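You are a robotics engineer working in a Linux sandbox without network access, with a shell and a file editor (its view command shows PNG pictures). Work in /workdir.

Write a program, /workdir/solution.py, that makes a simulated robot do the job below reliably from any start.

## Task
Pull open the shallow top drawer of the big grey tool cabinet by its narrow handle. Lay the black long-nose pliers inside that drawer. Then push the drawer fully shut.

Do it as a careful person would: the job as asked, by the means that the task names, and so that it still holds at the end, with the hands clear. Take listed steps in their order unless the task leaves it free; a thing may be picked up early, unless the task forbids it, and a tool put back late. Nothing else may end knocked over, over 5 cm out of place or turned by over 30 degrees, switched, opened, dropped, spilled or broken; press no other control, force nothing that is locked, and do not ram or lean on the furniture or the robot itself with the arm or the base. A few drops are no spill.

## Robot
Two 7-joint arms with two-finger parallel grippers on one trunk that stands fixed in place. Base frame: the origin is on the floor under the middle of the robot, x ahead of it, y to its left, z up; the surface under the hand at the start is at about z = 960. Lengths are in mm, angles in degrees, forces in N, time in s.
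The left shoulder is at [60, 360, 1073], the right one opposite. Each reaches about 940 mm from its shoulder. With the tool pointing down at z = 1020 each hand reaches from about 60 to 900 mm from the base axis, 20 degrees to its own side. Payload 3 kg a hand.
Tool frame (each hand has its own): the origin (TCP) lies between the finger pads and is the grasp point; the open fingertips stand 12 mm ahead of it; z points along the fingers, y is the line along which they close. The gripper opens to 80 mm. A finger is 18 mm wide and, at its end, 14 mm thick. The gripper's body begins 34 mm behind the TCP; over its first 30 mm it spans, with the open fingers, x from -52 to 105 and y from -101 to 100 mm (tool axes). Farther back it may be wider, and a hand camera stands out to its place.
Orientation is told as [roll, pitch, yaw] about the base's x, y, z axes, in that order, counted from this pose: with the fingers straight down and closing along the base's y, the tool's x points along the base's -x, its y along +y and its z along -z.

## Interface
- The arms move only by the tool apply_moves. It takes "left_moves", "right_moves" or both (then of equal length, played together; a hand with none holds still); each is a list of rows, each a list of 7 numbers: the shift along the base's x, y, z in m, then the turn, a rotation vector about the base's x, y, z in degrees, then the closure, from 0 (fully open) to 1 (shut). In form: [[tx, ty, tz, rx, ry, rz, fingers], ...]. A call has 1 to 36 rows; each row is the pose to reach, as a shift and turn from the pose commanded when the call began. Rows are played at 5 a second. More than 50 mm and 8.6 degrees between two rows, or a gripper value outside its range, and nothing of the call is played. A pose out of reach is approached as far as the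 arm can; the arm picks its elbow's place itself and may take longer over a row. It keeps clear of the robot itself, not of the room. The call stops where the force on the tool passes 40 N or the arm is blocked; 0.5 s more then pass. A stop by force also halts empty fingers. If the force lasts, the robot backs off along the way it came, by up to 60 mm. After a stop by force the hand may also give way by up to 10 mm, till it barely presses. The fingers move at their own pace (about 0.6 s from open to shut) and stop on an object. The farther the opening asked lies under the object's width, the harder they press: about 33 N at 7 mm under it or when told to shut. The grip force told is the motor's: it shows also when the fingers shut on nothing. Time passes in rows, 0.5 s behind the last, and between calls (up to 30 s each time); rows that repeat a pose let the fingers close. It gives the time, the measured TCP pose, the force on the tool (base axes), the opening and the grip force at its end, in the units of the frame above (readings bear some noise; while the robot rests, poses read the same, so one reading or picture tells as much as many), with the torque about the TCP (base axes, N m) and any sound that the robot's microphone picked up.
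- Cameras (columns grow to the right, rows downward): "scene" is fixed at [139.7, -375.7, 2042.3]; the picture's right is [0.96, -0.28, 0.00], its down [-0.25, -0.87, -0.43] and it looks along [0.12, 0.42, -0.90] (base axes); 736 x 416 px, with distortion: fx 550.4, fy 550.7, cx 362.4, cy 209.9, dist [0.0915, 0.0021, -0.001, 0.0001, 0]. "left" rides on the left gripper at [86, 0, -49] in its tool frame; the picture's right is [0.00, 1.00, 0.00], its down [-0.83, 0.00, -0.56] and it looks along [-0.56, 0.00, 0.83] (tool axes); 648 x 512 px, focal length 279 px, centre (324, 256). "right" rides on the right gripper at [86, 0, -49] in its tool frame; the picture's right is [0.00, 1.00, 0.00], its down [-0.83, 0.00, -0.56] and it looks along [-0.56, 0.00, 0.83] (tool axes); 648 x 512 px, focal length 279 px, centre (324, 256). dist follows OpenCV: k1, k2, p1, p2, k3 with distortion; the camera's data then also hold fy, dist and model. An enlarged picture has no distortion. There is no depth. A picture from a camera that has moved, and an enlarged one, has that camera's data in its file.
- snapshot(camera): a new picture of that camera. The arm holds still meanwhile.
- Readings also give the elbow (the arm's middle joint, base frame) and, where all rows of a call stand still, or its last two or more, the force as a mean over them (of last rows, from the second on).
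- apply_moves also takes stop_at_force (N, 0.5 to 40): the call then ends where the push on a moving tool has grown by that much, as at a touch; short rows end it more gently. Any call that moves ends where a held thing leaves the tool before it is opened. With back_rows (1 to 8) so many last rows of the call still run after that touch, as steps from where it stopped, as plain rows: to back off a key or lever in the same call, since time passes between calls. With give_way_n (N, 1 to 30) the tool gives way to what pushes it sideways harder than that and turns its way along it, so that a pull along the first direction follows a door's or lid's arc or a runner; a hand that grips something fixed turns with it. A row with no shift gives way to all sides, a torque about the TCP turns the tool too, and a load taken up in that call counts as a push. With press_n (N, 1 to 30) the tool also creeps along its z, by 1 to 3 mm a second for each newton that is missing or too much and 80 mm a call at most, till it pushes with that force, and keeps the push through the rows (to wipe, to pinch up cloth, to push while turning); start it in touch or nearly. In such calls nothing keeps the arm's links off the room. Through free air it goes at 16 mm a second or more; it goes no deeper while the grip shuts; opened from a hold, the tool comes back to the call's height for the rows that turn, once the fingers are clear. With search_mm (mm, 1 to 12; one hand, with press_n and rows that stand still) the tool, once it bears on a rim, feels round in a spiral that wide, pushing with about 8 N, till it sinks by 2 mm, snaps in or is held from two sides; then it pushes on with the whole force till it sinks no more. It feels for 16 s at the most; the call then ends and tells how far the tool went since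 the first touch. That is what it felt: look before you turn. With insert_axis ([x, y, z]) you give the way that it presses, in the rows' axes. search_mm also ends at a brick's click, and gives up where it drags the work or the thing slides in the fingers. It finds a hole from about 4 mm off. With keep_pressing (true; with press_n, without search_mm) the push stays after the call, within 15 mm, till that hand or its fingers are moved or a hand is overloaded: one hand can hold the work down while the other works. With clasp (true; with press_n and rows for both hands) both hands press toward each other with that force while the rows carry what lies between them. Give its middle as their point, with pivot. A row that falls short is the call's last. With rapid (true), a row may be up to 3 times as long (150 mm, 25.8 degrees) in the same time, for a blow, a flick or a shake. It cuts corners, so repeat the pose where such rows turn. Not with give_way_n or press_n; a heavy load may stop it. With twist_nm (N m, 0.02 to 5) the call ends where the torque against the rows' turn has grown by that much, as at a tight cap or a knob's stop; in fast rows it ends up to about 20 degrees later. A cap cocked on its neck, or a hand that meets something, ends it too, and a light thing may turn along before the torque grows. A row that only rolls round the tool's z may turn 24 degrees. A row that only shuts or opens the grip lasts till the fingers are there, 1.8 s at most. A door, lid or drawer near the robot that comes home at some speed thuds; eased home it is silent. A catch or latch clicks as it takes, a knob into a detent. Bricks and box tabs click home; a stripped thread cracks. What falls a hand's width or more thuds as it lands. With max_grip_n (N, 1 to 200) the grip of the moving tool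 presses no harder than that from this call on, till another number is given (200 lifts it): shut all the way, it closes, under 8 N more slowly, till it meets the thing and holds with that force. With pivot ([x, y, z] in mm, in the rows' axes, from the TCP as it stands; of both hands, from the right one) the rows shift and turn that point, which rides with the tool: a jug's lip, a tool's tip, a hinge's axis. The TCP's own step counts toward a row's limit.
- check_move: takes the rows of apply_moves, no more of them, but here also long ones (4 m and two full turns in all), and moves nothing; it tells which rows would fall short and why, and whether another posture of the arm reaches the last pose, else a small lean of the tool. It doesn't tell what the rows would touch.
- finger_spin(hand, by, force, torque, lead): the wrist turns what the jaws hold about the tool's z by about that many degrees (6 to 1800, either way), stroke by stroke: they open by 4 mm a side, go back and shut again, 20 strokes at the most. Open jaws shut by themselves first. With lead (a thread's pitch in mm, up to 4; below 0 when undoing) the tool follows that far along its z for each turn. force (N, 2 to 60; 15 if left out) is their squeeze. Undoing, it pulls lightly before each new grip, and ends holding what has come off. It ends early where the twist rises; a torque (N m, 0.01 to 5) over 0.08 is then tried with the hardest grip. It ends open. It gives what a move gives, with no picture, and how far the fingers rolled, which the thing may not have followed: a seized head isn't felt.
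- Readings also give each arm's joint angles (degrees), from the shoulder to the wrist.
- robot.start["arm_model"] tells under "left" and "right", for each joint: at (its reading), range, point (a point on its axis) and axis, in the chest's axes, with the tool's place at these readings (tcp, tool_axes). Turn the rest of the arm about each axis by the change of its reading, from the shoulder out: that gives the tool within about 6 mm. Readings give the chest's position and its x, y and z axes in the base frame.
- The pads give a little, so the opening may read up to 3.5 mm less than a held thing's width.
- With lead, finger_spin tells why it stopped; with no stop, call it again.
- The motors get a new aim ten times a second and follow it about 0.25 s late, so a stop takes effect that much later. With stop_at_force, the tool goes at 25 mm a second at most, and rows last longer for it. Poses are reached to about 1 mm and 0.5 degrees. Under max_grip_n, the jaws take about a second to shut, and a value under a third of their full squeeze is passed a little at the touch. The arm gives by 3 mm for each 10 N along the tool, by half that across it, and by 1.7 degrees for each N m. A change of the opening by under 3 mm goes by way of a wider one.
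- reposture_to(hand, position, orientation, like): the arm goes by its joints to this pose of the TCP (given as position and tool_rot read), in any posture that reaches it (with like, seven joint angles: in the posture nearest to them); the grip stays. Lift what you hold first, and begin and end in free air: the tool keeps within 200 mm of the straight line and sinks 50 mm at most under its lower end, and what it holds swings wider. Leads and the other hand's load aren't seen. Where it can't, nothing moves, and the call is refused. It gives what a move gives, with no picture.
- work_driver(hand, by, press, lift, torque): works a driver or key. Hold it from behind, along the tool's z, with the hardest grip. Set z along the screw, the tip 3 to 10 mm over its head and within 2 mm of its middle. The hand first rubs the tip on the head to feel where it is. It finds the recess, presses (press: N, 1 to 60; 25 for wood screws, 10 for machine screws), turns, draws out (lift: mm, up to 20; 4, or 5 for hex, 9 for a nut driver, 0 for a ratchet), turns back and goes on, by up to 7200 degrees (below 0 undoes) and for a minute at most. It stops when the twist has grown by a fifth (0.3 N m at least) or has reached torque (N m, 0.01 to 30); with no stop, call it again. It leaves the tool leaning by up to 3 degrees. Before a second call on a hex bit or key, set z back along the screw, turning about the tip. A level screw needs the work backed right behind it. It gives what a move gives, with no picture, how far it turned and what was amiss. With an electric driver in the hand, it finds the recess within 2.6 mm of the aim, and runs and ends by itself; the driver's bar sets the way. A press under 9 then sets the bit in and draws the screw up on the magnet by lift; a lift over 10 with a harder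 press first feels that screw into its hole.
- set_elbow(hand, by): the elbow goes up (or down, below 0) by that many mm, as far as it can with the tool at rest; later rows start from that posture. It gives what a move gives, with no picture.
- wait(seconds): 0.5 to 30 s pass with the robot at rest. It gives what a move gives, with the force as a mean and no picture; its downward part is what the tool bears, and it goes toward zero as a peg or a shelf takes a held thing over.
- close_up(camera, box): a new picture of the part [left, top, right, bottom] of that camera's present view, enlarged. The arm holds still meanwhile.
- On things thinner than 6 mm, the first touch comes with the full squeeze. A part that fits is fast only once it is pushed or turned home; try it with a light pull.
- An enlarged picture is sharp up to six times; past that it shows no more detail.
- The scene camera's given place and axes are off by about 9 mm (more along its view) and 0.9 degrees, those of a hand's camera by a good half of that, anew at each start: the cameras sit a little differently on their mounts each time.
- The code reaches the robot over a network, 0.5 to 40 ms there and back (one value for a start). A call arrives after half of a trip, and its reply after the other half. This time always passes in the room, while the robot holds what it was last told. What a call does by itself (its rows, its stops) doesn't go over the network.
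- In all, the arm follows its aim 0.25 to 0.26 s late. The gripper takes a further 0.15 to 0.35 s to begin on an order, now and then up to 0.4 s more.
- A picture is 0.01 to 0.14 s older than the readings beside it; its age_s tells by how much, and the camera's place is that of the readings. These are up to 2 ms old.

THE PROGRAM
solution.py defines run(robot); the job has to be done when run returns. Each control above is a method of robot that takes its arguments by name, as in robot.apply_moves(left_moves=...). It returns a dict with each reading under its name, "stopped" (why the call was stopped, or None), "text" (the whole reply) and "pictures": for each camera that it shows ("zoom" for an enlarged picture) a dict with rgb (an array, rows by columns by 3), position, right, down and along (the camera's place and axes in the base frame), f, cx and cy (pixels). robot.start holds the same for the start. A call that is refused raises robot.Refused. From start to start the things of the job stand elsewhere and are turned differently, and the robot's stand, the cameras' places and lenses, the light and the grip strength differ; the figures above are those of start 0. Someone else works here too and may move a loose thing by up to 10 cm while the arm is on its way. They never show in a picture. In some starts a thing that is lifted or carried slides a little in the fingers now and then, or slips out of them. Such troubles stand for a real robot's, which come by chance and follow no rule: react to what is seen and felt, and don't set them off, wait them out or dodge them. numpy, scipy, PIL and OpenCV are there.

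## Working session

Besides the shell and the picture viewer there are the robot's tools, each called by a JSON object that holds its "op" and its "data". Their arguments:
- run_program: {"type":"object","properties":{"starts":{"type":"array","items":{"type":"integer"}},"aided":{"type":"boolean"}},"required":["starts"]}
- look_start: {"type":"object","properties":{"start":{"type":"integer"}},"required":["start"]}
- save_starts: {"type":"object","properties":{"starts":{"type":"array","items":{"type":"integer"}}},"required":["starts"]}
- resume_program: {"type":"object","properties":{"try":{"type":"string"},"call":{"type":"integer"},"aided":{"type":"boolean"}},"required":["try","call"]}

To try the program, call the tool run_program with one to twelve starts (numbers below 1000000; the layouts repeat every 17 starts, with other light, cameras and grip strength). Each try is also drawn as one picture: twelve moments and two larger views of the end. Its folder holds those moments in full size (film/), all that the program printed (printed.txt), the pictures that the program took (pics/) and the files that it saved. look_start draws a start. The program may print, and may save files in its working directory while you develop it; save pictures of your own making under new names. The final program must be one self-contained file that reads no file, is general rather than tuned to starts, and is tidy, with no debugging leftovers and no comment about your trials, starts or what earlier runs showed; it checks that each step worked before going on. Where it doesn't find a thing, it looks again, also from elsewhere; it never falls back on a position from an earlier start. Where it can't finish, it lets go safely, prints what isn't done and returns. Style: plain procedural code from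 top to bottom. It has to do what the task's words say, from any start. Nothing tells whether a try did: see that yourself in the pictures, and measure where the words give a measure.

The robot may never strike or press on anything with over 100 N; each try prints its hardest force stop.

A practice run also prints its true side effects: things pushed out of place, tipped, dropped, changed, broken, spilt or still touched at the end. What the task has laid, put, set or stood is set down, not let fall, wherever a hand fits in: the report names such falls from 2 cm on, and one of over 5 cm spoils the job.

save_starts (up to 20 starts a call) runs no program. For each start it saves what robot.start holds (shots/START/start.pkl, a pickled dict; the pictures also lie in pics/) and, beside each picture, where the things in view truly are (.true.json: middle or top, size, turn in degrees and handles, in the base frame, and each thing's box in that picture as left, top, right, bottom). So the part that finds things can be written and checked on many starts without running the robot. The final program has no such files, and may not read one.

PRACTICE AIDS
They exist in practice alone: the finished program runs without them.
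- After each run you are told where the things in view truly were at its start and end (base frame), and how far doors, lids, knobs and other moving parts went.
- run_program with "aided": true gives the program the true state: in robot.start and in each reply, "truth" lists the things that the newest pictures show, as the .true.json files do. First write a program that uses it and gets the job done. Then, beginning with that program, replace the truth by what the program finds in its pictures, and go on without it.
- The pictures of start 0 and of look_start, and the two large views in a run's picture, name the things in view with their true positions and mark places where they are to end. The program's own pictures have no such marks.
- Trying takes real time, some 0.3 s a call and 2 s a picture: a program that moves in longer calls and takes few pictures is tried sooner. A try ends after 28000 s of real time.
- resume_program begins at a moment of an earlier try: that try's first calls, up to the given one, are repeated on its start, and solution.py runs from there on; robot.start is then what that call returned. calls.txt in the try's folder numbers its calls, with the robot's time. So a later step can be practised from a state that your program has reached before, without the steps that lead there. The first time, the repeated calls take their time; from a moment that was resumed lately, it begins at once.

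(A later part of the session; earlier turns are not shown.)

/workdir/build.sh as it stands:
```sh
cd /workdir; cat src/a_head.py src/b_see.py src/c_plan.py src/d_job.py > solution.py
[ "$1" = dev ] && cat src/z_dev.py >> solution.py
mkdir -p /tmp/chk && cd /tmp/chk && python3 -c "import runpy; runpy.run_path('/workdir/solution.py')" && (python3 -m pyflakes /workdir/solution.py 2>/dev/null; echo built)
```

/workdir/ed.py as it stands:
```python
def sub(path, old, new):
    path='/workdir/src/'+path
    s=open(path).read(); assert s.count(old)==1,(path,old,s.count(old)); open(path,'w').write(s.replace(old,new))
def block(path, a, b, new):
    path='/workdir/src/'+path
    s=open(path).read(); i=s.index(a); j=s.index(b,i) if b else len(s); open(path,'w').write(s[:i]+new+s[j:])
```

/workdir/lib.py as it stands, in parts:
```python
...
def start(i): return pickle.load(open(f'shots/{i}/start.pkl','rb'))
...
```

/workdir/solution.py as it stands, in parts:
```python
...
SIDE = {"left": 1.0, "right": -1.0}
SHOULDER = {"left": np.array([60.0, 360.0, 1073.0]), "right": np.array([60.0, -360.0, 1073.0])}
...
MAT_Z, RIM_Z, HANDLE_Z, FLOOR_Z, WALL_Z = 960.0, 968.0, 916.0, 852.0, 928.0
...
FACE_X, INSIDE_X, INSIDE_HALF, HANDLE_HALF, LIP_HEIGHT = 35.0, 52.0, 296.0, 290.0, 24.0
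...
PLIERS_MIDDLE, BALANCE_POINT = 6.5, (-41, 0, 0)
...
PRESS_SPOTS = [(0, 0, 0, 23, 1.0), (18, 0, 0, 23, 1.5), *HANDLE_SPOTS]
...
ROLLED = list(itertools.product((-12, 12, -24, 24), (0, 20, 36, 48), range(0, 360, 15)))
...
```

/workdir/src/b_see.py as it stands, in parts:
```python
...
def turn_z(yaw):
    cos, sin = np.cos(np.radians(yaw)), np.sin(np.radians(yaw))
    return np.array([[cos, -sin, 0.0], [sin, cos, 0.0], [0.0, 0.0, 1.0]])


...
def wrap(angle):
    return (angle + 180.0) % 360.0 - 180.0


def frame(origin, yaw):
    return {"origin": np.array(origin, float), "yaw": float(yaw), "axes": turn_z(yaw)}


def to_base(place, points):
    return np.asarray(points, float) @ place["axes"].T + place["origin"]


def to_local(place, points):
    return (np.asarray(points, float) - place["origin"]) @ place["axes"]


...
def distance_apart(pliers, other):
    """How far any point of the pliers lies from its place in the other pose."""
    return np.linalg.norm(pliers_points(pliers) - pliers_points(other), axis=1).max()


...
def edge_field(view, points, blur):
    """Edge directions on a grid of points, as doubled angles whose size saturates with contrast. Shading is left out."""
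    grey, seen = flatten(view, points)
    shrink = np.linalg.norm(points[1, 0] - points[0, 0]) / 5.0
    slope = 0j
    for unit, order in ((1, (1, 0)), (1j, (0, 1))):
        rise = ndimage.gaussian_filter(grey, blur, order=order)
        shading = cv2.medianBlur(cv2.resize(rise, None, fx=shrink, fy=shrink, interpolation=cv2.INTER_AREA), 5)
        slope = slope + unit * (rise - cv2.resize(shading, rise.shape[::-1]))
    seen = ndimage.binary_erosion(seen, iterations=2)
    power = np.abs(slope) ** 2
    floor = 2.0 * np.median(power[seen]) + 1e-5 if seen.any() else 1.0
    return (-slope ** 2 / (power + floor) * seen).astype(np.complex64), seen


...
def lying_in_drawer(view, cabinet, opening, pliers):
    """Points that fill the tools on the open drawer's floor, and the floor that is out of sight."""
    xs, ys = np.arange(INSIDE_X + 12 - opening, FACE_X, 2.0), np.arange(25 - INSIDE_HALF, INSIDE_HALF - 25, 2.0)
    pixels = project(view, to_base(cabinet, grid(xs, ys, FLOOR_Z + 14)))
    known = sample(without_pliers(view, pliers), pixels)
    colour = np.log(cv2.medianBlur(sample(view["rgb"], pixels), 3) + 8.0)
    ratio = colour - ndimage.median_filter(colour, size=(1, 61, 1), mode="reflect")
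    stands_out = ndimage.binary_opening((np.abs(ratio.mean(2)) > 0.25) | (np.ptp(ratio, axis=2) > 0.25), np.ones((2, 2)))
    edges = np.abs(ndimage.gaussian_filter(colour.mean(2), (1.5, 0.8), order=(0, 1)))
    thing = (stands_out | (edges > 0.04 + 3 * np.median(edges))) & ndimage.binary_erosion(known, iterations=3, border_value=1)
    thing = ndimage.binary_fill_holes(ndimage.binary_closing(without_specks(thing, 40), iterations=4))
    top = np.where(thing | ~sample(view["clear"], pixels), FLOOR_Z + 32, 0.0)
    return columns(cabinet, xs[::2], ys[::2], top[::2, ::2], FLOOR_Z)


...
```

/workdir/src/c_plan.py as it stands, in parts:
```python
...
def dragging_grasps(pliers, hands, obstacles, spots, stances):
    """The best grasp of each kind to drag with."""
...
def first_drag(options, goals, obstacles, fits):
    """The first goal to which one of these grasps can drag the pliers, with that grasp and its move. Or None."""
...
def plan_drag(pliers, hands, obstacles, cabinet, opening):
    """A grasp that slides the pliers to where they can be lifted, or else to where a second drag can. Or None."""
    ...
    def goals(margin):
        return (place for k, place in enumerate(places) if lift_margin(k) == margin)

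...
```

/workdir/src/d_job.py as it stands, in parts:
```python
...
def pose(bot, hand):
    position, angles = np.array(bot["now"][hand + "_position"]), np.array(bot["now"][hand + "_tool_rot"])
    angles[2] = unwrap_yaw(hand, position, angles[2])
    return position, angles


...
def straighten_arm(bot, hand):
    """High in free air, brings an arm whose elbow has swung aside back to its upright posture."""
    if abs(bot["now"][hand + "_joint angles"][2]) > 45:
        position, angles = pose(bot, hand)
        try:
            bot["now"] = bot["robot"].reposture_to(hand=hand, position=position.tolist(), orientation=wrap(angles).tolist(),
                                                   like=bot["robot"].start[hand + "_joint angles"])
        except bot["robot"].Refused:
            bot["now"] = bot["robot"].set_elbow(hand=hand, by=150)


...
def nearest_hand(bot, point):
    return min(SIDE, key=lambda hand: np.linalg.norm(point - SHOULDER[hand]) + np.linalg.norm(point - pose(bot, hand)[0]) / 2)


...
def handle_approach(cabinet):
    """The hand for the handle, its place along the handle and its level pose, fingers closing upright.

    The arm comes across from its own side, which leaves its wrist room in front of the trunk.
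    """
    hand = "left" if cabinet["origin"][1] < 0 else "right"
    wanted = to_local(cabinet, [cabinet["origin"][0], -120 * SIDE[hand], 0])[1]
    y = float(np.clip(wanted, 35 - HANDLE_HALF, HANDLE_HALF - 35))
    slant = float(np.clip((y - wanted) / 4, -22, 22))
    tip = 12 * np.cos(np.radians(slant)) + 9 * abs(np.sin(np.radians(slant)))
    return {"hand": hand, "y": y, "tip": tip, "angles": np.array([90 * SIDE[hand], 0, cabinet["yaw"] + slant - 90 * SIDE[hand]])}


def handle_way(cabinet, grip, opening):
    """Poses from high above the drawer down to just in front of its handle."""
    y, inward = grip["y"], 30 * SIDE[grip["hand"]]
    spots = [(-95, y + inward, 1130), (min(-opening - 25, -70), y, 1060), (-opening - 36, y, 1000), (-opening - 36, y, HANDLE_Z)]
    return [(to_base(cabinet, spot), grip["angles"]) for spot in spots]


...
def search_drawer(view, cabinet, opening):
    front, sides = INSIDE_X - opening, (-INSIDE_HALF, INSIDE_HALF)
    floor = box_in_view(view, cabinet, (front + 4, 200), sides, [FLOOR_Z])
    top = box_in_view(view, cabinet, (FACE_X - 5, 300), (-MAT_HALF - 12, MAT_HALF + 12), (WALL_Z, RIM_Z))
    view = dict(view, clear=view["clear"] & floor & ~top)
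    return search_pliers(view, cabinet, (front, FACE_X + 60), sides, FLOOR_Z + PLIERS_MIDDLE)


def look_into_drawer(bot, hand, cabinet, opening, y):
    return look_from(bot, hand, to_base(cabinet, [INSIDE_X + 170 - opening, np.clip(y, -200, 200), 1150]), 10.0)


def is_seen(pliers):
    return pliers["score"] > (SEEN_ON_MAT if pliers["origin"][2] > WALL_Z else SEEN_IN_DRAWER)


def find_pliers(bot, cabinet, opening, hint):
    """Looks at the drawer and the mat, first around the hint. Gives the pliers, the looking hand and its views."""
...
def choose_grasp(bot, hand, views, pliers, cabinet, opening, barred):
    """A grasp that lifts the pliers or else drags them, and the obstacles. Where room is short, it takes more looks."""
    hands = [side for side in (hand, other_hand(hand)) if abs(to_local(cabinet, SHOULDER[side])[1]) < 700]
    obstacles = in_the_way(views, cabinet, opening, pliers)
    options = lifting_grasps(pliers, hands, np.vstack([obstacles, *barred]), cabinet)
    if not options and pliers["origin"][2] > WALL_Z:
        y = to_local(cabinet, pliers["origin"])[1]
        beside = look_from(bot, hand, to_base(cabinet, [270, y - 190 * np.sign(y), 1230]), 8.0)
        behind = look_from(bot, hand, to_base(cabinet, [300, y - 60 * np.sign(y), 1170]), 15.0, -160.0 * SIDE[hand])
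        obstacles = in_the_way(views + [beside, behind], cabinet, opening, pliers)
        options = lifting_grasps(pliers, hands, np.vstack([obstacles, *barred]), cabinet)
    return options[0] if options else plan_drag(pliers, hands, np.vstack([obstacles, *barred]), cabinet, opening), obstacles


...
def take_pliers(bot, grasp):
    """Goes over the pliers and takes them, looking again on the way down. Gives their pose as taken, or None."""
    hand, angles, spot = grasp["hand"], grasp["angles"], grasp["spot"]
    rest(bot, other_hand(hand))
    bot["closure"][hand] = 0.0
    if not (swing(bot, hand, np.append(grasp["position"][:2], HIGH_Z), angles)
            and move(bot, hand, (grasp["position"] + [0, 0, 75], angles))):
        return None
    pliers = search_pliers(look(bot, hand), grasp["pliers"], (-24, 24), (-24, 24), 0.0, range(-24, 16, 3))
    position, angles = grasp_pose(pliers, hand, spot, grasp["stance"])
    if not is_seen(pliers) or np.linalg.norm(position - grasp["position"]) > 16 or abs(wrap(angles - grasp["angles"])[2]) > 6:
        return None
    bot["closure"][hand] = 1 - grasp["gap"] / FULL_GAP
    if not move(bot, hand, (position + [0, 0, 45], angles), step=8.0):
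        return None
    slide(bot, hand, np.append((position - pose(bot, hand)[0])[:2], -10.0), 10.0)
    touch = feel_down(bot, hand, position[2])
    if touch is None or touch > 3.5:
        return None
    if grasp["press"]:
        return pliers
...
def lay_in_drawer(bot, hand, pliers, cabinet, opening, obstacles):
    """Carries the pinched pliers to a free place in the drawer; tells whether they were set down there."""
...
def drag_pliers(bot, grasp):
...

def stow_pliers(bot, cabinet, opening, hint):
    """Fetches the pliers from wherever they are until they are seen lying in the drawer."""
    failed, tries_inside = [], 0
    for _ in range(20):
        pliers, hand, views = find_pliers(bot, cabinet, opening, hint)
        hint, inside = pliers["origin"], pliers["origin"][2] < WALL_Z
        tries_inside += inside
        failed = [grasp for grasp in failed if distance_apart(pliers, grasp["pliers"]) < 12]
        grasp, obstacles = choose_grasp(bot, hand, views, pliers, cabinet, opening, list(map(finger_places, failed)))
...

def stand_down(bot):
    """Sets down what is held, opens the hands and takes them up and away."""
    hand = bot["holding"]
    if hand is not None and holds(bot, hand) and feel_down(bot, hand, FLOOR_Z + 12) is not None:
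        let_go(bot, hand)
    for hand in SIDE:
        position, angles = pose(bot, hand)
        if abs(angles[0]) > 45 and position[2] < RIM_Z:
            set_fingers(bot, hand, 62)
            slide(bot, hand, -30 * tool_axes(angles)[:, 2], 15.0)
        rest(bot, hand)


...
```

```bash
cd /workdir && cat src/c_plan.py && cat src/z_dev.py
```

```text
# ---------------------------------------------------------------- room for the hand

def cabinet_points(cabinet, opening):
    """Points on the mat's rim, the wall behind, the cabinet's face and the open drawer's walls."""
    front, half = INSIDE_X - opening, INSIDE_HALF
    lines = []
    for grow in (0, 9):
        a, b, c = MAT_FRONT - grow, MAT_BACK + grow, MAT_HALF + grow
        lines.append(([(a, -c), (b, -c), (b, c), (a, c), (a, -c)], (MAT_Z + 2, RIM_Z), 4.0))
    lines.append(([(MAT_BACK + 20, -450), (MAT_BACK + 20, 450)], np.arange(MAT_Z, 1250, 25), 20.0))
    lines.append(([(FACE_X, -half), (FACE_X, half)], (WALL_Z, WALL_Z + 18), 8.0))
    lines.append(([(FACE_X, -half), (front, -half), (front, half), (FACE_X, half)], np.linspace(FLOOR_Z + 4, WALL_Z, 5), 8.0))
    lines.append(([(-opening, -half), (-opening, half)], (WALL_Z,), 8.0))
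    points = []
    for corners, heights, spacing in lines:
        flat = along_line(corners, spacing)[0]
        points += [np.c_[flat, np.full(len(flat), z)] for z in heights]
    return to_base(cabinet, np.vstack(points))


def unwrap_yaw(hand, position, yaw):
    """The same yaw, counted so that turning to it stays within the wrist's range."""
    reach = position - SHOULDER[hand]
    middle = np.degrees(np.arctan2(reach[1], reach[0])) - 45.0 * SIDE[hand]
    return middle + wrap(yaw - middle)


def wrist_centre(hand, position, axes):
    flange = position - 207.0 * axes[:, 2]
    inward = SHOULDER[hand] - flange
    inward = inward - (inward @ axes[:, 2]) * axes[:, 2]
    return flange + 88.0 * inward / np.linalg.norm(inward)


def spare_length(hand, position, axes):
    return 719.0 - np.linalg.norm(wrist_centre(hand, position, axes) - SHOULDER[hand])


def spare_reach(hand, position, axes):
    """How much farther the arm could stretch at this pose; negative where it can't take it."""
    inward = (wrist_centre(hand, position, axes) - position) @ axes
    roll = wrap(SIDE[hand] * np.degrees(np.arctan2(inward[1], inward[0])) + 45.0)
    return spare_length(hand, position, axes) if abs(roll) < 152 else -1.0


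def within_reach(hand, position, angles):
    """The position, drawn level toward the shoulder as far as these angles need."""
    position, axes = np.array(position, float), tool_axes(angles)
    for _ in range(120):
        if spare_length(hand, position, axes) > 20:
            break
        position[:2] += 0.005 * (SHOULDER[hand] - position)[:2]
    return position


def box_distance(points, boxes):
    """The least distance between points and boxes given by two corners, 40 at the most."""
    lows, highs = np.array(boxes, float).transpose(1, 0, 2)
    near = points[((points > lows.min(0) - 40) & (points < highs.max(0) + 40)).all(1)][:, None]
    return float(np.linalg.norm(np.clip(near, lows, highs) - near, axis=2).min(initial=40.0))


def finger_room(points, position, axes, gap, between=False):
    """The distance of these points from the open fingers, and with `between` from all that they close on."""
    local = (points - position) @ axes
    local[:, 1] = np.abs(local[:, 1])
    inner = 0.0 if between else gap / 2
    return box_distance(local, [((-9, inner, -9), (9, gap / 2 + 14, 12)), ((-11, inner, -34), (11, gap / 2 + 26, -12))])


def body_room(points, hand, position, axes):
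    """The distance of the gripper's body, its camera and the wrist from these points."""
    near = points[points[:, 2] > position[2] + 14 - 110 * np.linalg.norm(axes[:2, 2])]
    room = box_distance((near - position) @ axes, HAND_BOXES)
    wrist = wrist_centre(hand, position, axes)
    for centre in (wrist, wrist + 0.15 * (SHOULDER[hand] - wrist)):
        room = min(room, np.linalg.norm(near - centre, axis=1).min(initial=500.0) - 72.0)
    return room


def room_map(points):
    """The level distance from these points, on a grid of 2 mm."""
    corner = points[:, :2].min(0) - 700.0
    cells = np.round((points[:, :2] - corner) / 2).astype(int)
    free = np.ones(cells.max(0) + 350, bool)
    free[cells[:, 0], cells[:, 1]] = False
    return corner, 2.0 * ndimage.distance_transform_edt(free)


def flat_room(rooms, points):
    corner, distance = rooms
    return float(ndimage.map_coordinates(distance, ((points[:, :2] - corner) / 2).T, order=1, mode="nearest").min())


def spot_frame(pliers, spot):
    hinge = -np.sign(spot[1]) * pliers["spread"] / 2
    return frame(to_base(pliers, turn_z(hinge) @ [spot[0], spot[1], 0]), pliers["yaw"] + hinge + spot[2])


def grasp_pose(pliers, hand, spot, stance):
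    """The tool pose that pinches a spot with the fingertips on the surface or, rolled, sets the lower one on the spot."""
    place, (roll, pitch, yaw) = spot_frame(pliers, spot), stance
    angles = np.array([roll, pitch, unwrap_yaw(hand, place["origin"], place["yaw"] + yaw)])
    if roll:
        tip = [-8 * np.sign(pitch), -np.sign(roll) * (FULL_GAP / 2 + 11), 12]
        return to_base(place, [0, 0, PLIERS_MIDDLE]) - tool_axes(angles) @ tip, angles
    return to_base(place, [0, 0, 12 * np.cos(np.radians(pitch)) + 9 * abs(np.sin(np.radians(pitch))) - PLIERS_MIDDLE]), angles


def grasps(pliers, hands, obstacles, spots, stances, margin=0.0):
    """The grasps of the pliers that are in reach and touch nothing else, the best first."""
    outline = pliers_points(pliers)
    around = obstacles[np.abs(obstacles - pliers["origin"]).max(1) < 260]
    found = []
    for hand, spot, stance in itertools.product(hands, spots, stances):
        position, angles = grasp_pose(pliers, hand, spot, stance)
        axes, press = tool_axes(angles), stance[0] != 0
        reach = min(spare_reach(hand, position, axes), spare_reach(hand, position + [0, 0, 70], axes))
        if reach < 6 + 2 * margin or box_distance((outline - position) @ axes, HAND_BOXES) < 4 + PLIERS_MIDDLE:
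            continue
        body = body_room(obstacles, hand, position, axes)
        if body < 9 + margin:
            continue
        gaps = [FULL_GAP] if press else [min(spot[3] + extra, FULL_GAP) for extra in (10, 14, 20, 26)]
        rooms = [min(finger_room(outline, position, axes, gap) + 1.5,
                     finger_room(around, position, axes, gap, not press), 9.0) for gap in gaps]
        if max(rooms) < 4:
            continue
        turned = abs(angles[2] - unwrap_yaw(hand, position, 0.0)) / 400
        cost = (spot[4] + press + np.abs(angles[:2]).sum() / 45 + turned + 0.3 * (hand != hands[0]) + (9 - max(rooms)) / 5
                + max(0.0, 28 - body) / 10 + max(0.0, 30 - reach) / 20)
        found.append({"cost": cost, "hand": hand, "spot": spot, "stance": stance, "press": press, "gap": gaps[np.argmax(rooms)],
                      "position": position, "angles": angles, "pliers": pliers})
    return sorted(found, key=lambda grasp: grasp["cost"])


def finger_places(grasp):
    """Two points that, as obstacles, bar the fingers from this grasp."""
    return grasp["position"] + np.outer([1, -1], tool_axes(grasp["angles"])[:, 1]) * (grasp["gap"] / 2 + 4) + [0, 0, 2]


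def lifting_grasps(pliers, hands, obstacles, cabinet, margin=0.0):
    """Upright pinches near the pliers' balance point; none while they lie partly under the cabinet's top."""
    if pliers["origin"][2] < WALL_Z and to_local(cabinet, pliers_points(pliers))[:, 0].max() > FACE_X - 6:
        return []
    return grasps(pliers, hands, obstacles, LIFT_SPOTS, UPRIGHT, margin)


def dragging_grasps(pliers, hands, obstacles, spots, stances):
    """The best grasp of each kind to drag with."""
    kinds = {}
    for grasp in grasps(pliers, hands, obstacles, spots, stances):
        roll, pitch, yaw = grasp["stance"]
        kinds.setdefault((grasp["hand"], grasp["spot"], np.sign(roll), pitch > 20, yaw // 90), grasp)
    return list(kinds.values())[:24]


def trailing_turn(pliers, point, shift):
    """How far the pliers turn as they trail behind a point of theirs that a fingertip shifts."""
    lever = complex(*(point - to_base(pliers, BALANCE_POINT))[:2])
    lead = np.angle(complex(*shift[:2]) / lever)
    decay = np.exp(-0.6 * abs(lever) * np.linalg.norm(shift) / (50.0 ** 2 + abs(lever) ** 2))
    return np.degrees(lead - 2 * np.arctan(np.tan(lead / 2) * decay))


def first_drag(options, goals, obstacles, fits):
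    """The first goal to which one of these grasps can drag the pliers, with that grasp and its move. Or None."""
    for goal in goals if options else ():
        for grasp in options:
            hand, pliers = grasp["hand"], grasp["pliers"]
            point, end = [spot_frame(place, grasp["spot"])["origin"] for place in (pliers, goal)]
            shift, turn = end - point, wrap(goal["yaw"] - pliers["yaw"])
            if grasp["press"] and abs(trailing_turn(pliers, point, shift) - turn) > 11:
                continue
            tool_turn = np.array([0, 0, 0 if grasp["press"] else turn])
            for share in np.linspace(1, 0, int(max(np.linalg.norm(shift), abs(turn)) / 9) + 2):
                position, angles = grasp["position"] + share * shift, grasp["angles"] + share * tool_turn
                axes = tool_axes(angles)
                if (abs(unwrap_yaw(hand, position, angles[2]) - angles[2]) > 1 or spare_reach(hand, position, axes) < 5
                        or not fits((pliers_points(pliers) - point) @ turn_z(share * turn).T + point + share * shift)
                        or body_room(obstacles, hand, position, axes) < 8.5
                        or finger_room(obstacles, position, axes, grasp["gap"]) < 3):
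                    break
            else:
                return dict(grasp, goal=goal, shift=shift, turn=tool_turn)
    return None


def plan_drag(pliers, hands, obstacles, cabinet, opening):
    """A grasp that slides the pliers to where they can be lifted, or else to where a second drag can. Or None."""
    floor = pliers["origin"][2] - PLIERS_MIDDLE
    rooms = room_map(obstacles[np.abs(obstacles[:, 2] - floor) < 12])
    front, half = (MAT_FRONT, MAT_HALF) if floor > WALL_Z else (INSIDE_X - opening, INSIDE_HALF)

    def room(points):
        x, y, _ = to_local(cabinet, points).T
        return min(flat_room(rooms, points), x.min() - front, MAT_BACK - x.max(), half - np.abs(y).max())

    def fits(points):
        return room(points) > tightest

    @functools.cache
    def lift_margin(k):
        return next((margin for margin in (9, 3) if lifting_grasps(places[k], hands, obstacles, cabinet, margin)), 0)

    def goals(margin):
        return (place for k, place in enumerate(places) if lift_margin(k) == margin)

    tightest, middle = min(room(pliers_points(pliers)) - 1.0, 4.0), to_base(pliers, BALANCE_POINT)
    moves = itertools.product(range(-240, 121, 15), range(-150, 151, 15), range(-80, 81, 20))
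    places = [dict(pliers, **frame(turn_z(turn) @ (pliers["origin"] - middle) + middle + [x, y, 0], pliers["yaw"] + turn))
              for x, y, turn in sorted(moves, key=lambda move: np.hypot(*move[:2]) + 2 * abs(move[2]))[1:]]
    places = [place for place in places if room(pliers_points(place)) > 8]
    pinches = dragging_grasps(pliers, hands, obstacles, DRAG_SPOTS, PITCHED)
    plan = first_drag([pinch for pinch in pinches if pinch["cost"] < 2.5], itertools.islice(goals(9), 250), obstacles, fits)
    if plan:
        return plan
    options = sorted(pinches + dragging_grasps(pliers, hands, obstacles, PRESS_SPOTS, ROLLED), key=lambda grasp: grasp["cost"])
    plan = first_drag(options, itertools.islice(itertools.chain(goals(9), goals(3)), 250), obstacles, fits)
    if plan:
        return plan
    halfway = filter(None, (first_drag(options, [place], obstacles, fits) for place in places[:800]))
    for plan in itertools.islice(halfway, 0, 80, 2):
        onward = dragging_grasps(plan["goal"], hands, obstacles, DRAG_SPOTS, PITCHED)
        if first_drag(onward, itertools.islice(goals(9), 0, 120, 3), obstacles, fits):
            return plan
    return None


def plan_laying(hand, start, angles, gap, pliers, cabinet, opening, obstacles, avoid):
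    """The tool pose that lays the pliers, pinched at this pose, on the freest floor of the drawer, or None."""
    low = obstacles[obstacles[:, 2] < WALL_Z + 1]
    rooms = room_map(low)
    held = (pliers_points(pliers) - start) @ turn_z(angles[2])
    z = FLOOR_Z + start[2] - pliers["origin"][2] + PLIERS_MIDDLE
    options = []
    for heading in (0, 180):
        yaw = cabinet["yaw"] + heading + angles[2] - pliers["yaw"]
        outline, axes = held @ turn_z(yaw).T, tool_axes([0, 0, yaw])
        for x, y in itertools.product(np.arange(INSIDE_X + 60 - opening, FACE_X - 60, 6.0), range(-210, 211, 10)):
            position = to_base(cabinet, [x, y, z])
            room = flat_room(rooms, outline + position)
            if room > 8 and all(np.linalg.norm((position - other)[:2]) > 50 for other in avoid):
                turned = np.array([0.0, 0.0, unwrap_yaw(hand, position, yaw)])
                cost = -min(room, 40.0) + abs(position[1] - start[1]) / 25 + abs(turned[2] - angles[2]) / 30
                options.append((cost, position, turned, axes))
    best = None
    for cost, position, turned, axes in sorted(options, key=lambda option: option[0]):
        if best is not None and cost > best[0]:
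            break
        if min(spare_reach(hand, position + [0, 0, up], axes) for up in (0, 200)) < 20:
            continue
        room = min(body_room(obstacles, hand, position, axes), finger_room(low, position, axes, gap) + 4)
        cost += 2 * max(0.0, 14 - room)
        if room > 6 and (best is None or cost < best[0]):
            best = (cost, position, turned)
    return None if best is None else best[1:]


def plan_carry(hand, start, angles, pliers, laying, cabinet, obstacles):
    """Poses that take the pinched pliers over their place in the drawer, as low as the things around allow."""
    goal, turned = laying
    if pliers["origin"][2] < WALL_Z:
        return [(start + [0, 0, 45], angles), (np.append(goal[:2], start[2] + 45), turned)]
    tall = obstacles[obstacles[:, 2] > RIM_Z + 10]
    rooms = room_map(tall)
    edges = [to_base(cabinet, [FACE_X - 30, y, 0]) for y in range(-240, 241, 15)]
    edge = min(edges, key=lambda point: np.linalg.norm((point - start)[:2]) + np.linalg.norm((goal - point)[:2])
               - 4 * min(flat_room(rooms, np.linspace(start, point, 40)[8:]), 120.0))
    held = (pliers_points(pliers) - start) @ tool_axes(angles)

    def room(position, facing):
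        axes = tool_axes(facing)
        return min(flat_room(rooms, held @ axes.T + position), body_room(tall, hand, position, axes),
                   finger_room(tall, position, axes, 56.0))

    needed = min(room(start, angles) - 1.0, 18.0)
    for z, yaw in itertools.product(np.linspace(start[2] + 28, CARRY_Z, 5), (turned[2], angles[2])):
        way = [(np.append(start[:2], z), angles), (np.append(edge[:2], z), [0.0, 0.0, yaw]), (np.append(goal[:2], z), turned)]
        if z == CARRY_Z or all(room(*step) > needed for step in path_poses(way[0], way[1:], 15.0)):
            return way


import pickle as _pk
_log = open("log.txt", "w")
np.set_printoptions(suppress=True, precision=1, linewidth=200)
_depth = [0]
def _fmt(v):
        if "robot" in v: return "bot"
        if "rgb" in v: return "view"
        return "{" + ", ".join(f"{k}:{_fmt(x)}" for k, x in v.items() if k not in ("axes", "held", "pliers", "press")) + "}"
    if isinstance(v, np.ndarray): return str(v) if v.size < 8 else f"arr{v.shape}"
    if isinstance(v, (list, tuple)): return "[" + ", ".join(_fmt(x) for x in v[:3 if v and isinstance(v[0], dict) else 5]) + "]"
    if isinstance(v, float): return f"{v:.2f}"
    return str(v)
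def _trace(name, dump=False):
    f = globals()[name]
    def g(*a, **k):
        _depth[0] += 1
        try: r = f(*a, **k)
        finally: _depth[0] -= 1
        if not (name == "lifting_grasps" and len(a) > 4 or name == "search_pliers" and len(a) < 6 or name == "refine_pliers" and _depth[0] != 1):
            print("  " * _depth[0] + f"*{name} -> {_fmt(r)}", file=_log, flush=True)
        if dump:
            _n[0] += 1
            strip = lambda v: {k: x for k, x in v.items() if k != "grey"} if isinstance(v, dict) else [strip(x) for x in v] if isinstance(v, list) else v
            _pk.dump(([strip(x) for x in a], r), open(f"{_n[0]:02d}_{name}.pkl", "wb"))
        return r
    globals()[name] = g
_n = [0]
for _x in ("camera_error", "search_mat", "search_drawer", "search_pliers", "refine_pliers", "lifting_grasps", "plan_drag", "plan_laying", "plan_carry",
           "touch_handle", "open_drawer", "feel_down", "take_pliers", "lay_in_drawer", "find_pliers"):
    _trace(_x)
for _x in ("find_cabinet", "standing_on_mat", "lying_in_drawer"):
    _trace(_x, True)
_play = play
def play(bot, hand, rows, **o):
    r = _play(bot, hand, rows, **o); n = bot["now"]
    extra = [l for l in n["text"].split("\n") if not l.startswith(("left_", "right_", "chest", "time", "left joints", "right joints"))]
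    print(f"      {n['time']} {hand[0]} n{len(rows)} {n[hand+'_position']} {n[hand+'_tool_rot']} F{n[hand+'_wrist_force']} g{n[hand+'_finger_gap']} q{np.round(n[hand+'_joint angles']).astype(int)} {[e[:150] for e in extra] or ''}", file=_log, flush=True)
    return r
_look = look
def look(bot, hand):
    rb = bot["robot"]
    class W:
        def snapshot(s, camera):
            r = rb.snapshot(camera=camera)
            t = {x["name"]: x for x in r.get("truth", [])}
            if "long-nose pliers" in t:
                p = t["long-nose pliers"]; h = t.get("pliers handle", {})
                print(f"  #truth {p['centre']} yaw {p['yaw']} tilt {p['tilt']} pivot {h.get('pivot')} open {h.get('now')}", file=_log)
            return r
    return _look(dict(bot, robot=W()), hand)
```

```bash
cd /workdir && cp -r src src_027 && python3 - <<'E'
from ed import *
sub("c_plan.py", '''    options = []
    for heading in (0, 180):''', '''    # Among the tools in the drawer, a long way or a wide turn counts for more than on the way from the mat.
    effort = 1.0 if pliers["origin"][2] > WALL_Z else 6.0
    options = []
    for heading in (0, 180):''')
sub("c_plan.py", '''cost = -min(room, 40.0) + abs(position[1] - start[1]) / 25 + abs(turned[2] - angles[2]) / 30''',
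 '''cost = effort * (abs(position[1] - start[1]) / 25 + abs(turned[2] - angles[2]) / 30) - min(room, 40.0)''')
E
./build.sh && awk 'length>120 {print FILENAME": "FNR": "length}' src/[a-d]_*.py; python3 - <<'E'
import ast,collections
src=open('/workdir/solution.py').read()
t=ast.parse(src)
loads=collections.Counter(n.id for n in ast.walk(t) if isinstance(n,ast.Name) and isinstance(n.ctx,ast.Load))
for n in t.body:
    if isinstance(n,ast.FunctionDef) and not loads[n.name]: print("unused fn",n.name)
    if isinstance(n,ast.Assign):
        for m in ast.walk(n.targets[0]):
            if isinstance(m,ast.Name) and not loads[m.id]: print("unused const",m.id)
    if isinstance(n,ast.FunctionDef):
        l={m.id for m in ast.walk(n) if isinstance(m,ast.Name) and isinstance(m.ctx,ast.Load)}
        for a in n.args.args:
            if a.arg not in l: print("unused arg",n.name,a.arg)
        for m in ast.walk(n):
            if isinstance(m,ast.Name) and isinstance(m.ctx,ast.Store) and m.id not in l and m.id!='_': print("unused var",n.name,m.id)
E
```

```text
built
src/b_see.py: 188: 121
src/b_see.py: 309: 121
src/b_see.py: 311: 126
src/c_plan.py: 14: 126
src/c_plan.py: 103: 122
src/c_plan.py: 109: 126
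src/c_plan.py: 132: 122
src/c_plan.py: 134: 128
src/c_plan.py: 213: 122
src/c_plan.py: 217: 124
src/c_plan.py: 220: 127
src/c_plan.py: 283: 126
src/d_job.py: 87: 124
src/d_job.py: 108: 126
src/d_job.py: 137: 129
src/d_job.py: 143: 129
src/d_job.py: 286: 124
src/d_job.py: 308: 126
src/d_job.py: 407: 129
unused fn run
```

```bash
cd /workdir && python3 - <<'E'
from ed import *
sub("b_see.py", '''    """Edge directions on a grid of points, as doubled angles whose size saturates with contrast. Shading is left out."""''',
 '''    """Edge directions on a grid of points, as doubled angles whose size saturates with contrast, without shading."""''')
sub("b_see.py", '''    stands_out = ndimage.binary_opening((np.abs(ratio.mean(2)) > 0.25) | (np.ptp(ratio, axis=2) > 0.25), np.ones((2, 2)))
    edges = np.abs(ndimage.gaussian_filter(colour.mean(2), (1.5, 0.8), order=(0, 1)))
    thing = (stands_out | (edges > 0.04 + 3 * np.median(edges))) & ndimage.binary_erosion(known, iterations=3, border_value=1)
''', '''    stands_out = (np.abs(ratio.mean(2)) > 0.25) | (np.ptp(ratio, axis=2) > 0.25)
    edges = np.abs(ndimage.gaussian_filter(colour.mean(2), (1.5, 0.8), order=(0, 1)))
    thing = ndimage.binary_opening(stands_out, np.ones((2, 2))) | (edges > 0.04 + 3 * np.median(edges))
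    thing &= ndimage.binary_erosion(known, iterations=3, border_value=1)
''')
sub("c_plan.py", '''    lines.append(([(FACE_X, -half), (front, -half), (front, half), (FACE_X, half)], np.linspace(FLOOR_Z + 4, WALL_Z, 5), 8.0))
''', '''    walls = [(FACE_X, -half), (front, -half), (front, half), (FACE_X, half)]
    lines.append((walls, np.linspace(FLOOR_Z + 4, WALL_Z, 5), 8.0))
''')
sub("c_plan.py", '''    """The tool pose that pinches a spot with the fingertips on the surface or, rolled, sets the lower one on the spot."""''',
 '''    """The tool pose that pinches a spot, fingertips on the surface, or when rolled sets the lower tip on the spot."""''')
sub("c_plan.py", '''    return to_base(place, [0, 0, 12 * np.cos(np.radians(pitch)) + 9 * abs(np.sin(np.radians(pitch))) - PLIERS_MIDDLE]), angles
''', '''    return to_base(place, [0, 0, tip_reach(pitch) - PLIERS_MIDDLE]), angles
''')
sub("c_plan.py", '''def grasp_pose(''', '''def tip_reach(lean):
    """How far the leading corner of a fingertip is ahead of the TCP, along a line from which the tool leans."""
    return 12 * np.cos(np.radians(lean)) + 9 * abs(np.sin(np.radians(lean)))


def grasp_pose(''')
sub("c_plan.py", '''        cost = (spot[4] + press + np.abs(angles[:2]).sum() / 45 + turned + 0.3 * (hand != hands[0]) + (9 - max(rooms)) / 5
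                + max(0.0, 28 - body) / 10 + max(0.0, 30 - reach) / 20)
        found.append({"cost": cost, "hand": hand, "spot": spot, "stance": stance, "press": press, "gap": gaps[np.argmax(rooms)],
                      "position": position, "angles": angles, "pliers": pliers})
''', '''        cost = (spot[4] + press + np.abs(angles[:2]).sum() / 45 + turned + 0.3 * (hand != hands[0])
                + (9 - max(rooms)) / 5 + max(0.0, 28 - body) / 10 + max(0.0, 30 - reach) / 20)
        found.append({"cost": cost, "hand": hand, "spot": spot, "stance": stance, "press": press,
                      "gap": gaps[np.argmax(rooms)], "position": position, "angles": angles, "pliers": pliers})
''')
sub("c_plan.py", '''    places = [dict(pliers, **frame(turn_z(turn) @ (pliers["origin"] - middle) + middle + [x, y, 0], pliers["yaw"] + turn))
''', '''    lever = pliers["origin"] - middle
    places = [dict(pliers, **frame(turn_z(turn) @ lever + middle + [x, y, 0], pliers["yaw"] + turn))
''')
sub("c_plan.py", '''    plan = first_drag([pinch for pinch in pinches if pinch["cost"] < 2.5], itertools.islice(goals(9), 250), obstacles, fits)
''', '''    easy = [pinch for pinch in pinches if pinch["cost"] < 2.5]
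    plan = first_drag(easy, itertools.islice(goals(9), 250), obstacles, fits)
''')
sub("c_plan.py", '''    options = sorted(pinches + dragging_grasps(pliers, hands, obstacles, PRESS_SPOTS, ROLLED), key=lambda grasp: grasp["cost"])
''', '''    presses = dragging_grasps(pliers, hands, obstacles, PRESS_SPOTS, ROLLED)
    options = sorted(pinches + presses, key=lambda grasp: grasp["cost"])
''')
sub("c_plan.py", '''        way = [(np.append(start[:2], z), angles), (np.append(edge[:2], z), [0.0, 0.0, yaw]), (np.append(goal[:2], z), turned)]
''', '''        corners = ((start, angles), (edge, [0.0, 0.0, yaw]), (goal, turned))
        way = [(np.append(corner[:2], z), facing) for corner, facing in corners]
''')
sub("d_job.py", '''    if abs(bot["now"][hand + "_joint angles"][2]) > 45:
        position, angles = pose(bot, hand)
        try:
            bot["now"] = bot["robot"].reposture_to(hand=hand, position=position.tolist(), orientation=wrap(angles).tolist(),
                                                   like=bot["robot"].start[hand + "_joint angles"])
        except bot["robot"].Refused:
            bot["now"] = bot["robot"].set_elbow(hand=hand, by=150)
''', '''    if abs(bot["now"][hand + "_joint angles"][2]) > 45:
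        robot, (position, angles) = bot["robot"], pose(bot, hand)
        try:
            bot["now"] = robot.reposture_to(hand=hand, position=position.tolist(), orientation=wrap(angles).tolist(),
                                            like=robot.start[hand + "_joint angles"])
        except robot.Refused:
            bot["now"] = robot.set_elbow(hand=hand, by=150)
''')
sub("d_job.py", '''    return min(SIDE, key=lambda hand: np.linalg.norm(point - SHOULDER[hand]) + np.linalg.norm(point - pose(bot, hand)[0]) / 2)
''', '''    """The hand whose shoulder and, counting half as much, whose tool are nearer to the point."""
    return min(SIDE, key=lambda hand: np.linalg.norm([SHOULDER[hand], pose(bot, hand)[0]] - point, axis=1) @ [2, 1])
''')
sub("d_job.py", '''    tip = 12 * np.cos(np.radians(slant)) + 9 * abs(np.sin(np.radians(slant)))
    return {"hand": hand, "y": y, "tip": tip, "angles": np.array([90 * SIDE[hand], 0, cabinet["yaw"] + slant - 90 * SIDE[hand]])}
''', '''    angles = np.array([90 * SIDE[hand], 0, cabinet["yaw"] + slant - 90 * SIDE[hand]])
    return {"hand": hand, "y": y, "tip": tip_reach(slant), "angles": angles}
''')
sub("d_job.py", '''    spots = [(-95, y + inward, 1130), (min(-opening - 25, -70), y, 1060), (-opening - 36, y, 1000), (-opening - 36, y, HANDLE_Z)]
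''', '''    spots = [(-95, y + inward, 1130), (min(-opening - 25, -70), y, 1060),
             (-opening - 36, y, 1000), (-opening - 36, y, HANDLE_Z)]
''')
sub("d_job.py", '''    """A grasp that lifts the pliers or else drags them, and the obstacles. Where room is short, it takes more looks."""''',
 '''    """A grasp that lifts the pliers or else drags them, and the obstacles. Where room is short, it looks again."""''') if False else None
sub("d_job.py", '''    return options[0] if options else plan_drag(pliers, hands, np.vstack([obstacles, *barred]), cabinet, opening), obstacles
''', '''    if options:
        return options[0], obstacles
    return plan_drag(pliers, hands, np.vstack([obstacles, *barred]), cabinet, opening), obstacles
''')
sub("d_job.py", '''    if not is_seen(pliers) or np.linalg.norm(position - grasp["position"]) > 16 or abs(wrap(angles - grasp["angles"])[2]) > 6:
        return None
''', '''    moved = np.linalg.norm(position - grasp["position"]) > 16 or abs(wrap(angles - grasp["angles"])[2]) > 6
    if moved or not is_seen(pliers):
        return None
''')
block("d_job.py", "def stow_pliers(", "def stand_down(", '''def seen_in_drawer(bot, hand, cabinet, opening):
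    view = look_into_drawer(bot, hand, cabinet, opening, to_local(cabinet, pose(bot, hand)[0])[1])
    return is_seen(search_drawer(view, cabinet, opening))


def stow_pliers(bot, cabinet, opening, hint):
    """Fetches the pliers from wherever they are until they have been set down in the drawer and are seen there."""
    failed, tries_inside, laid = [], 0, False
    for _ in range(20):
        pliers, hand, views = find_pliers(bot, cabinet, opening, hint)
        hint, inside = pliers["origin"], pliers["origin"][2] < WALL_Z
        if inside and laid:
            return
        tries_inside, laid = tries_inside + inside, False
        failed = [grasp for grasp in failed if distance_apart(pliers, grasp["pliers"]) < 12]
        grasp, obstacles = choose_grasp(bot, hand, views, pliers, cabinet, opening, list(map(finger_places, failed)))
        if inside and (grasp is None or tries_inside > 4):
            print("The pliers lie in the drawer as they slipped in; the hand could not lay them anew.")
            return
        if grasp is None:
            if not failed:
                raise RuntimeError("the hand has no room to take the pliers")
            failed = []
            continue
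        failed.append(grasp)
        pliers, hand = take_pliers(bot, grasp), grasp["hand"]
        if pliers is None:
            continue
        if "goal" in grasp:
            drag_pliers(bot, grasp)
            hint = grasp["goal"]["origin"]
            continue
        laid = lay_in_drawer(bot, hand, pliers, cabinet, opening, obstacles)
        hint, failed, bot["holding"] = pose(bot, hand)[0], [], None
        if not laid:
            print("The pliers slipped out of the fingers; looking for them.")
        elif seen_in_drawer(bot, hand, cabinet, opening):
            return
    raise RuntimeError("the pliers could not be brought into the drawer")


''')
E
./build.sh && awk 'length>120 {print FILENAME": "FNR": "length}' src/[a-d]_*.py; cat ed.py; grep -n "def stand_down" -B6 -A3 solution.py; grep -n "def nearest_hand" -A4 solution.py
```

```text
built
def sub(path, old, new):
    path='/workdir/src/'+path
    s=open(path).read(); assert s.count(old)==1,(path,old,s.count(old)); open(path,'w').write(s.replace(old,new))
def block(path, a, b, new):
    path='/workdir/src/'+path
    s=open(path).read(); i=s.index(a); j=s.index(b,i) if b else len(s); open(path,'w').write(s[:i]+new+s[j:])
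1095-            print("The pliers slipped out of the fingers; looking for them.")
1096-        elif seen_in_drawer(bot, hand, cabinet, opening):
1097-            return
1098-    raise RuntimeError("the pliers could not be brought into the drawer")
1099-
1100-
1101:def stand_down(bot):
1102-    """Sets down what is held, opens the hands and takes them up and away."""
1103-    hand = bot["holding"]
1104-    if hand is not None and holds(bot, hand) and feel_down(bot, hand, FLOOR_Z + 12) is not None:
782:def nearest_hand(bot, point):
783-    """The hand whose shoulder and, counting half as much, whose tool are nearer to the point."""
784-    return min(SIDE, key=lambda hand: np.linalg.norm([SHOULDER[hand], pose(bot, hand)[0]] - point, axis=1) @ [2, 1])
785-
786-
```

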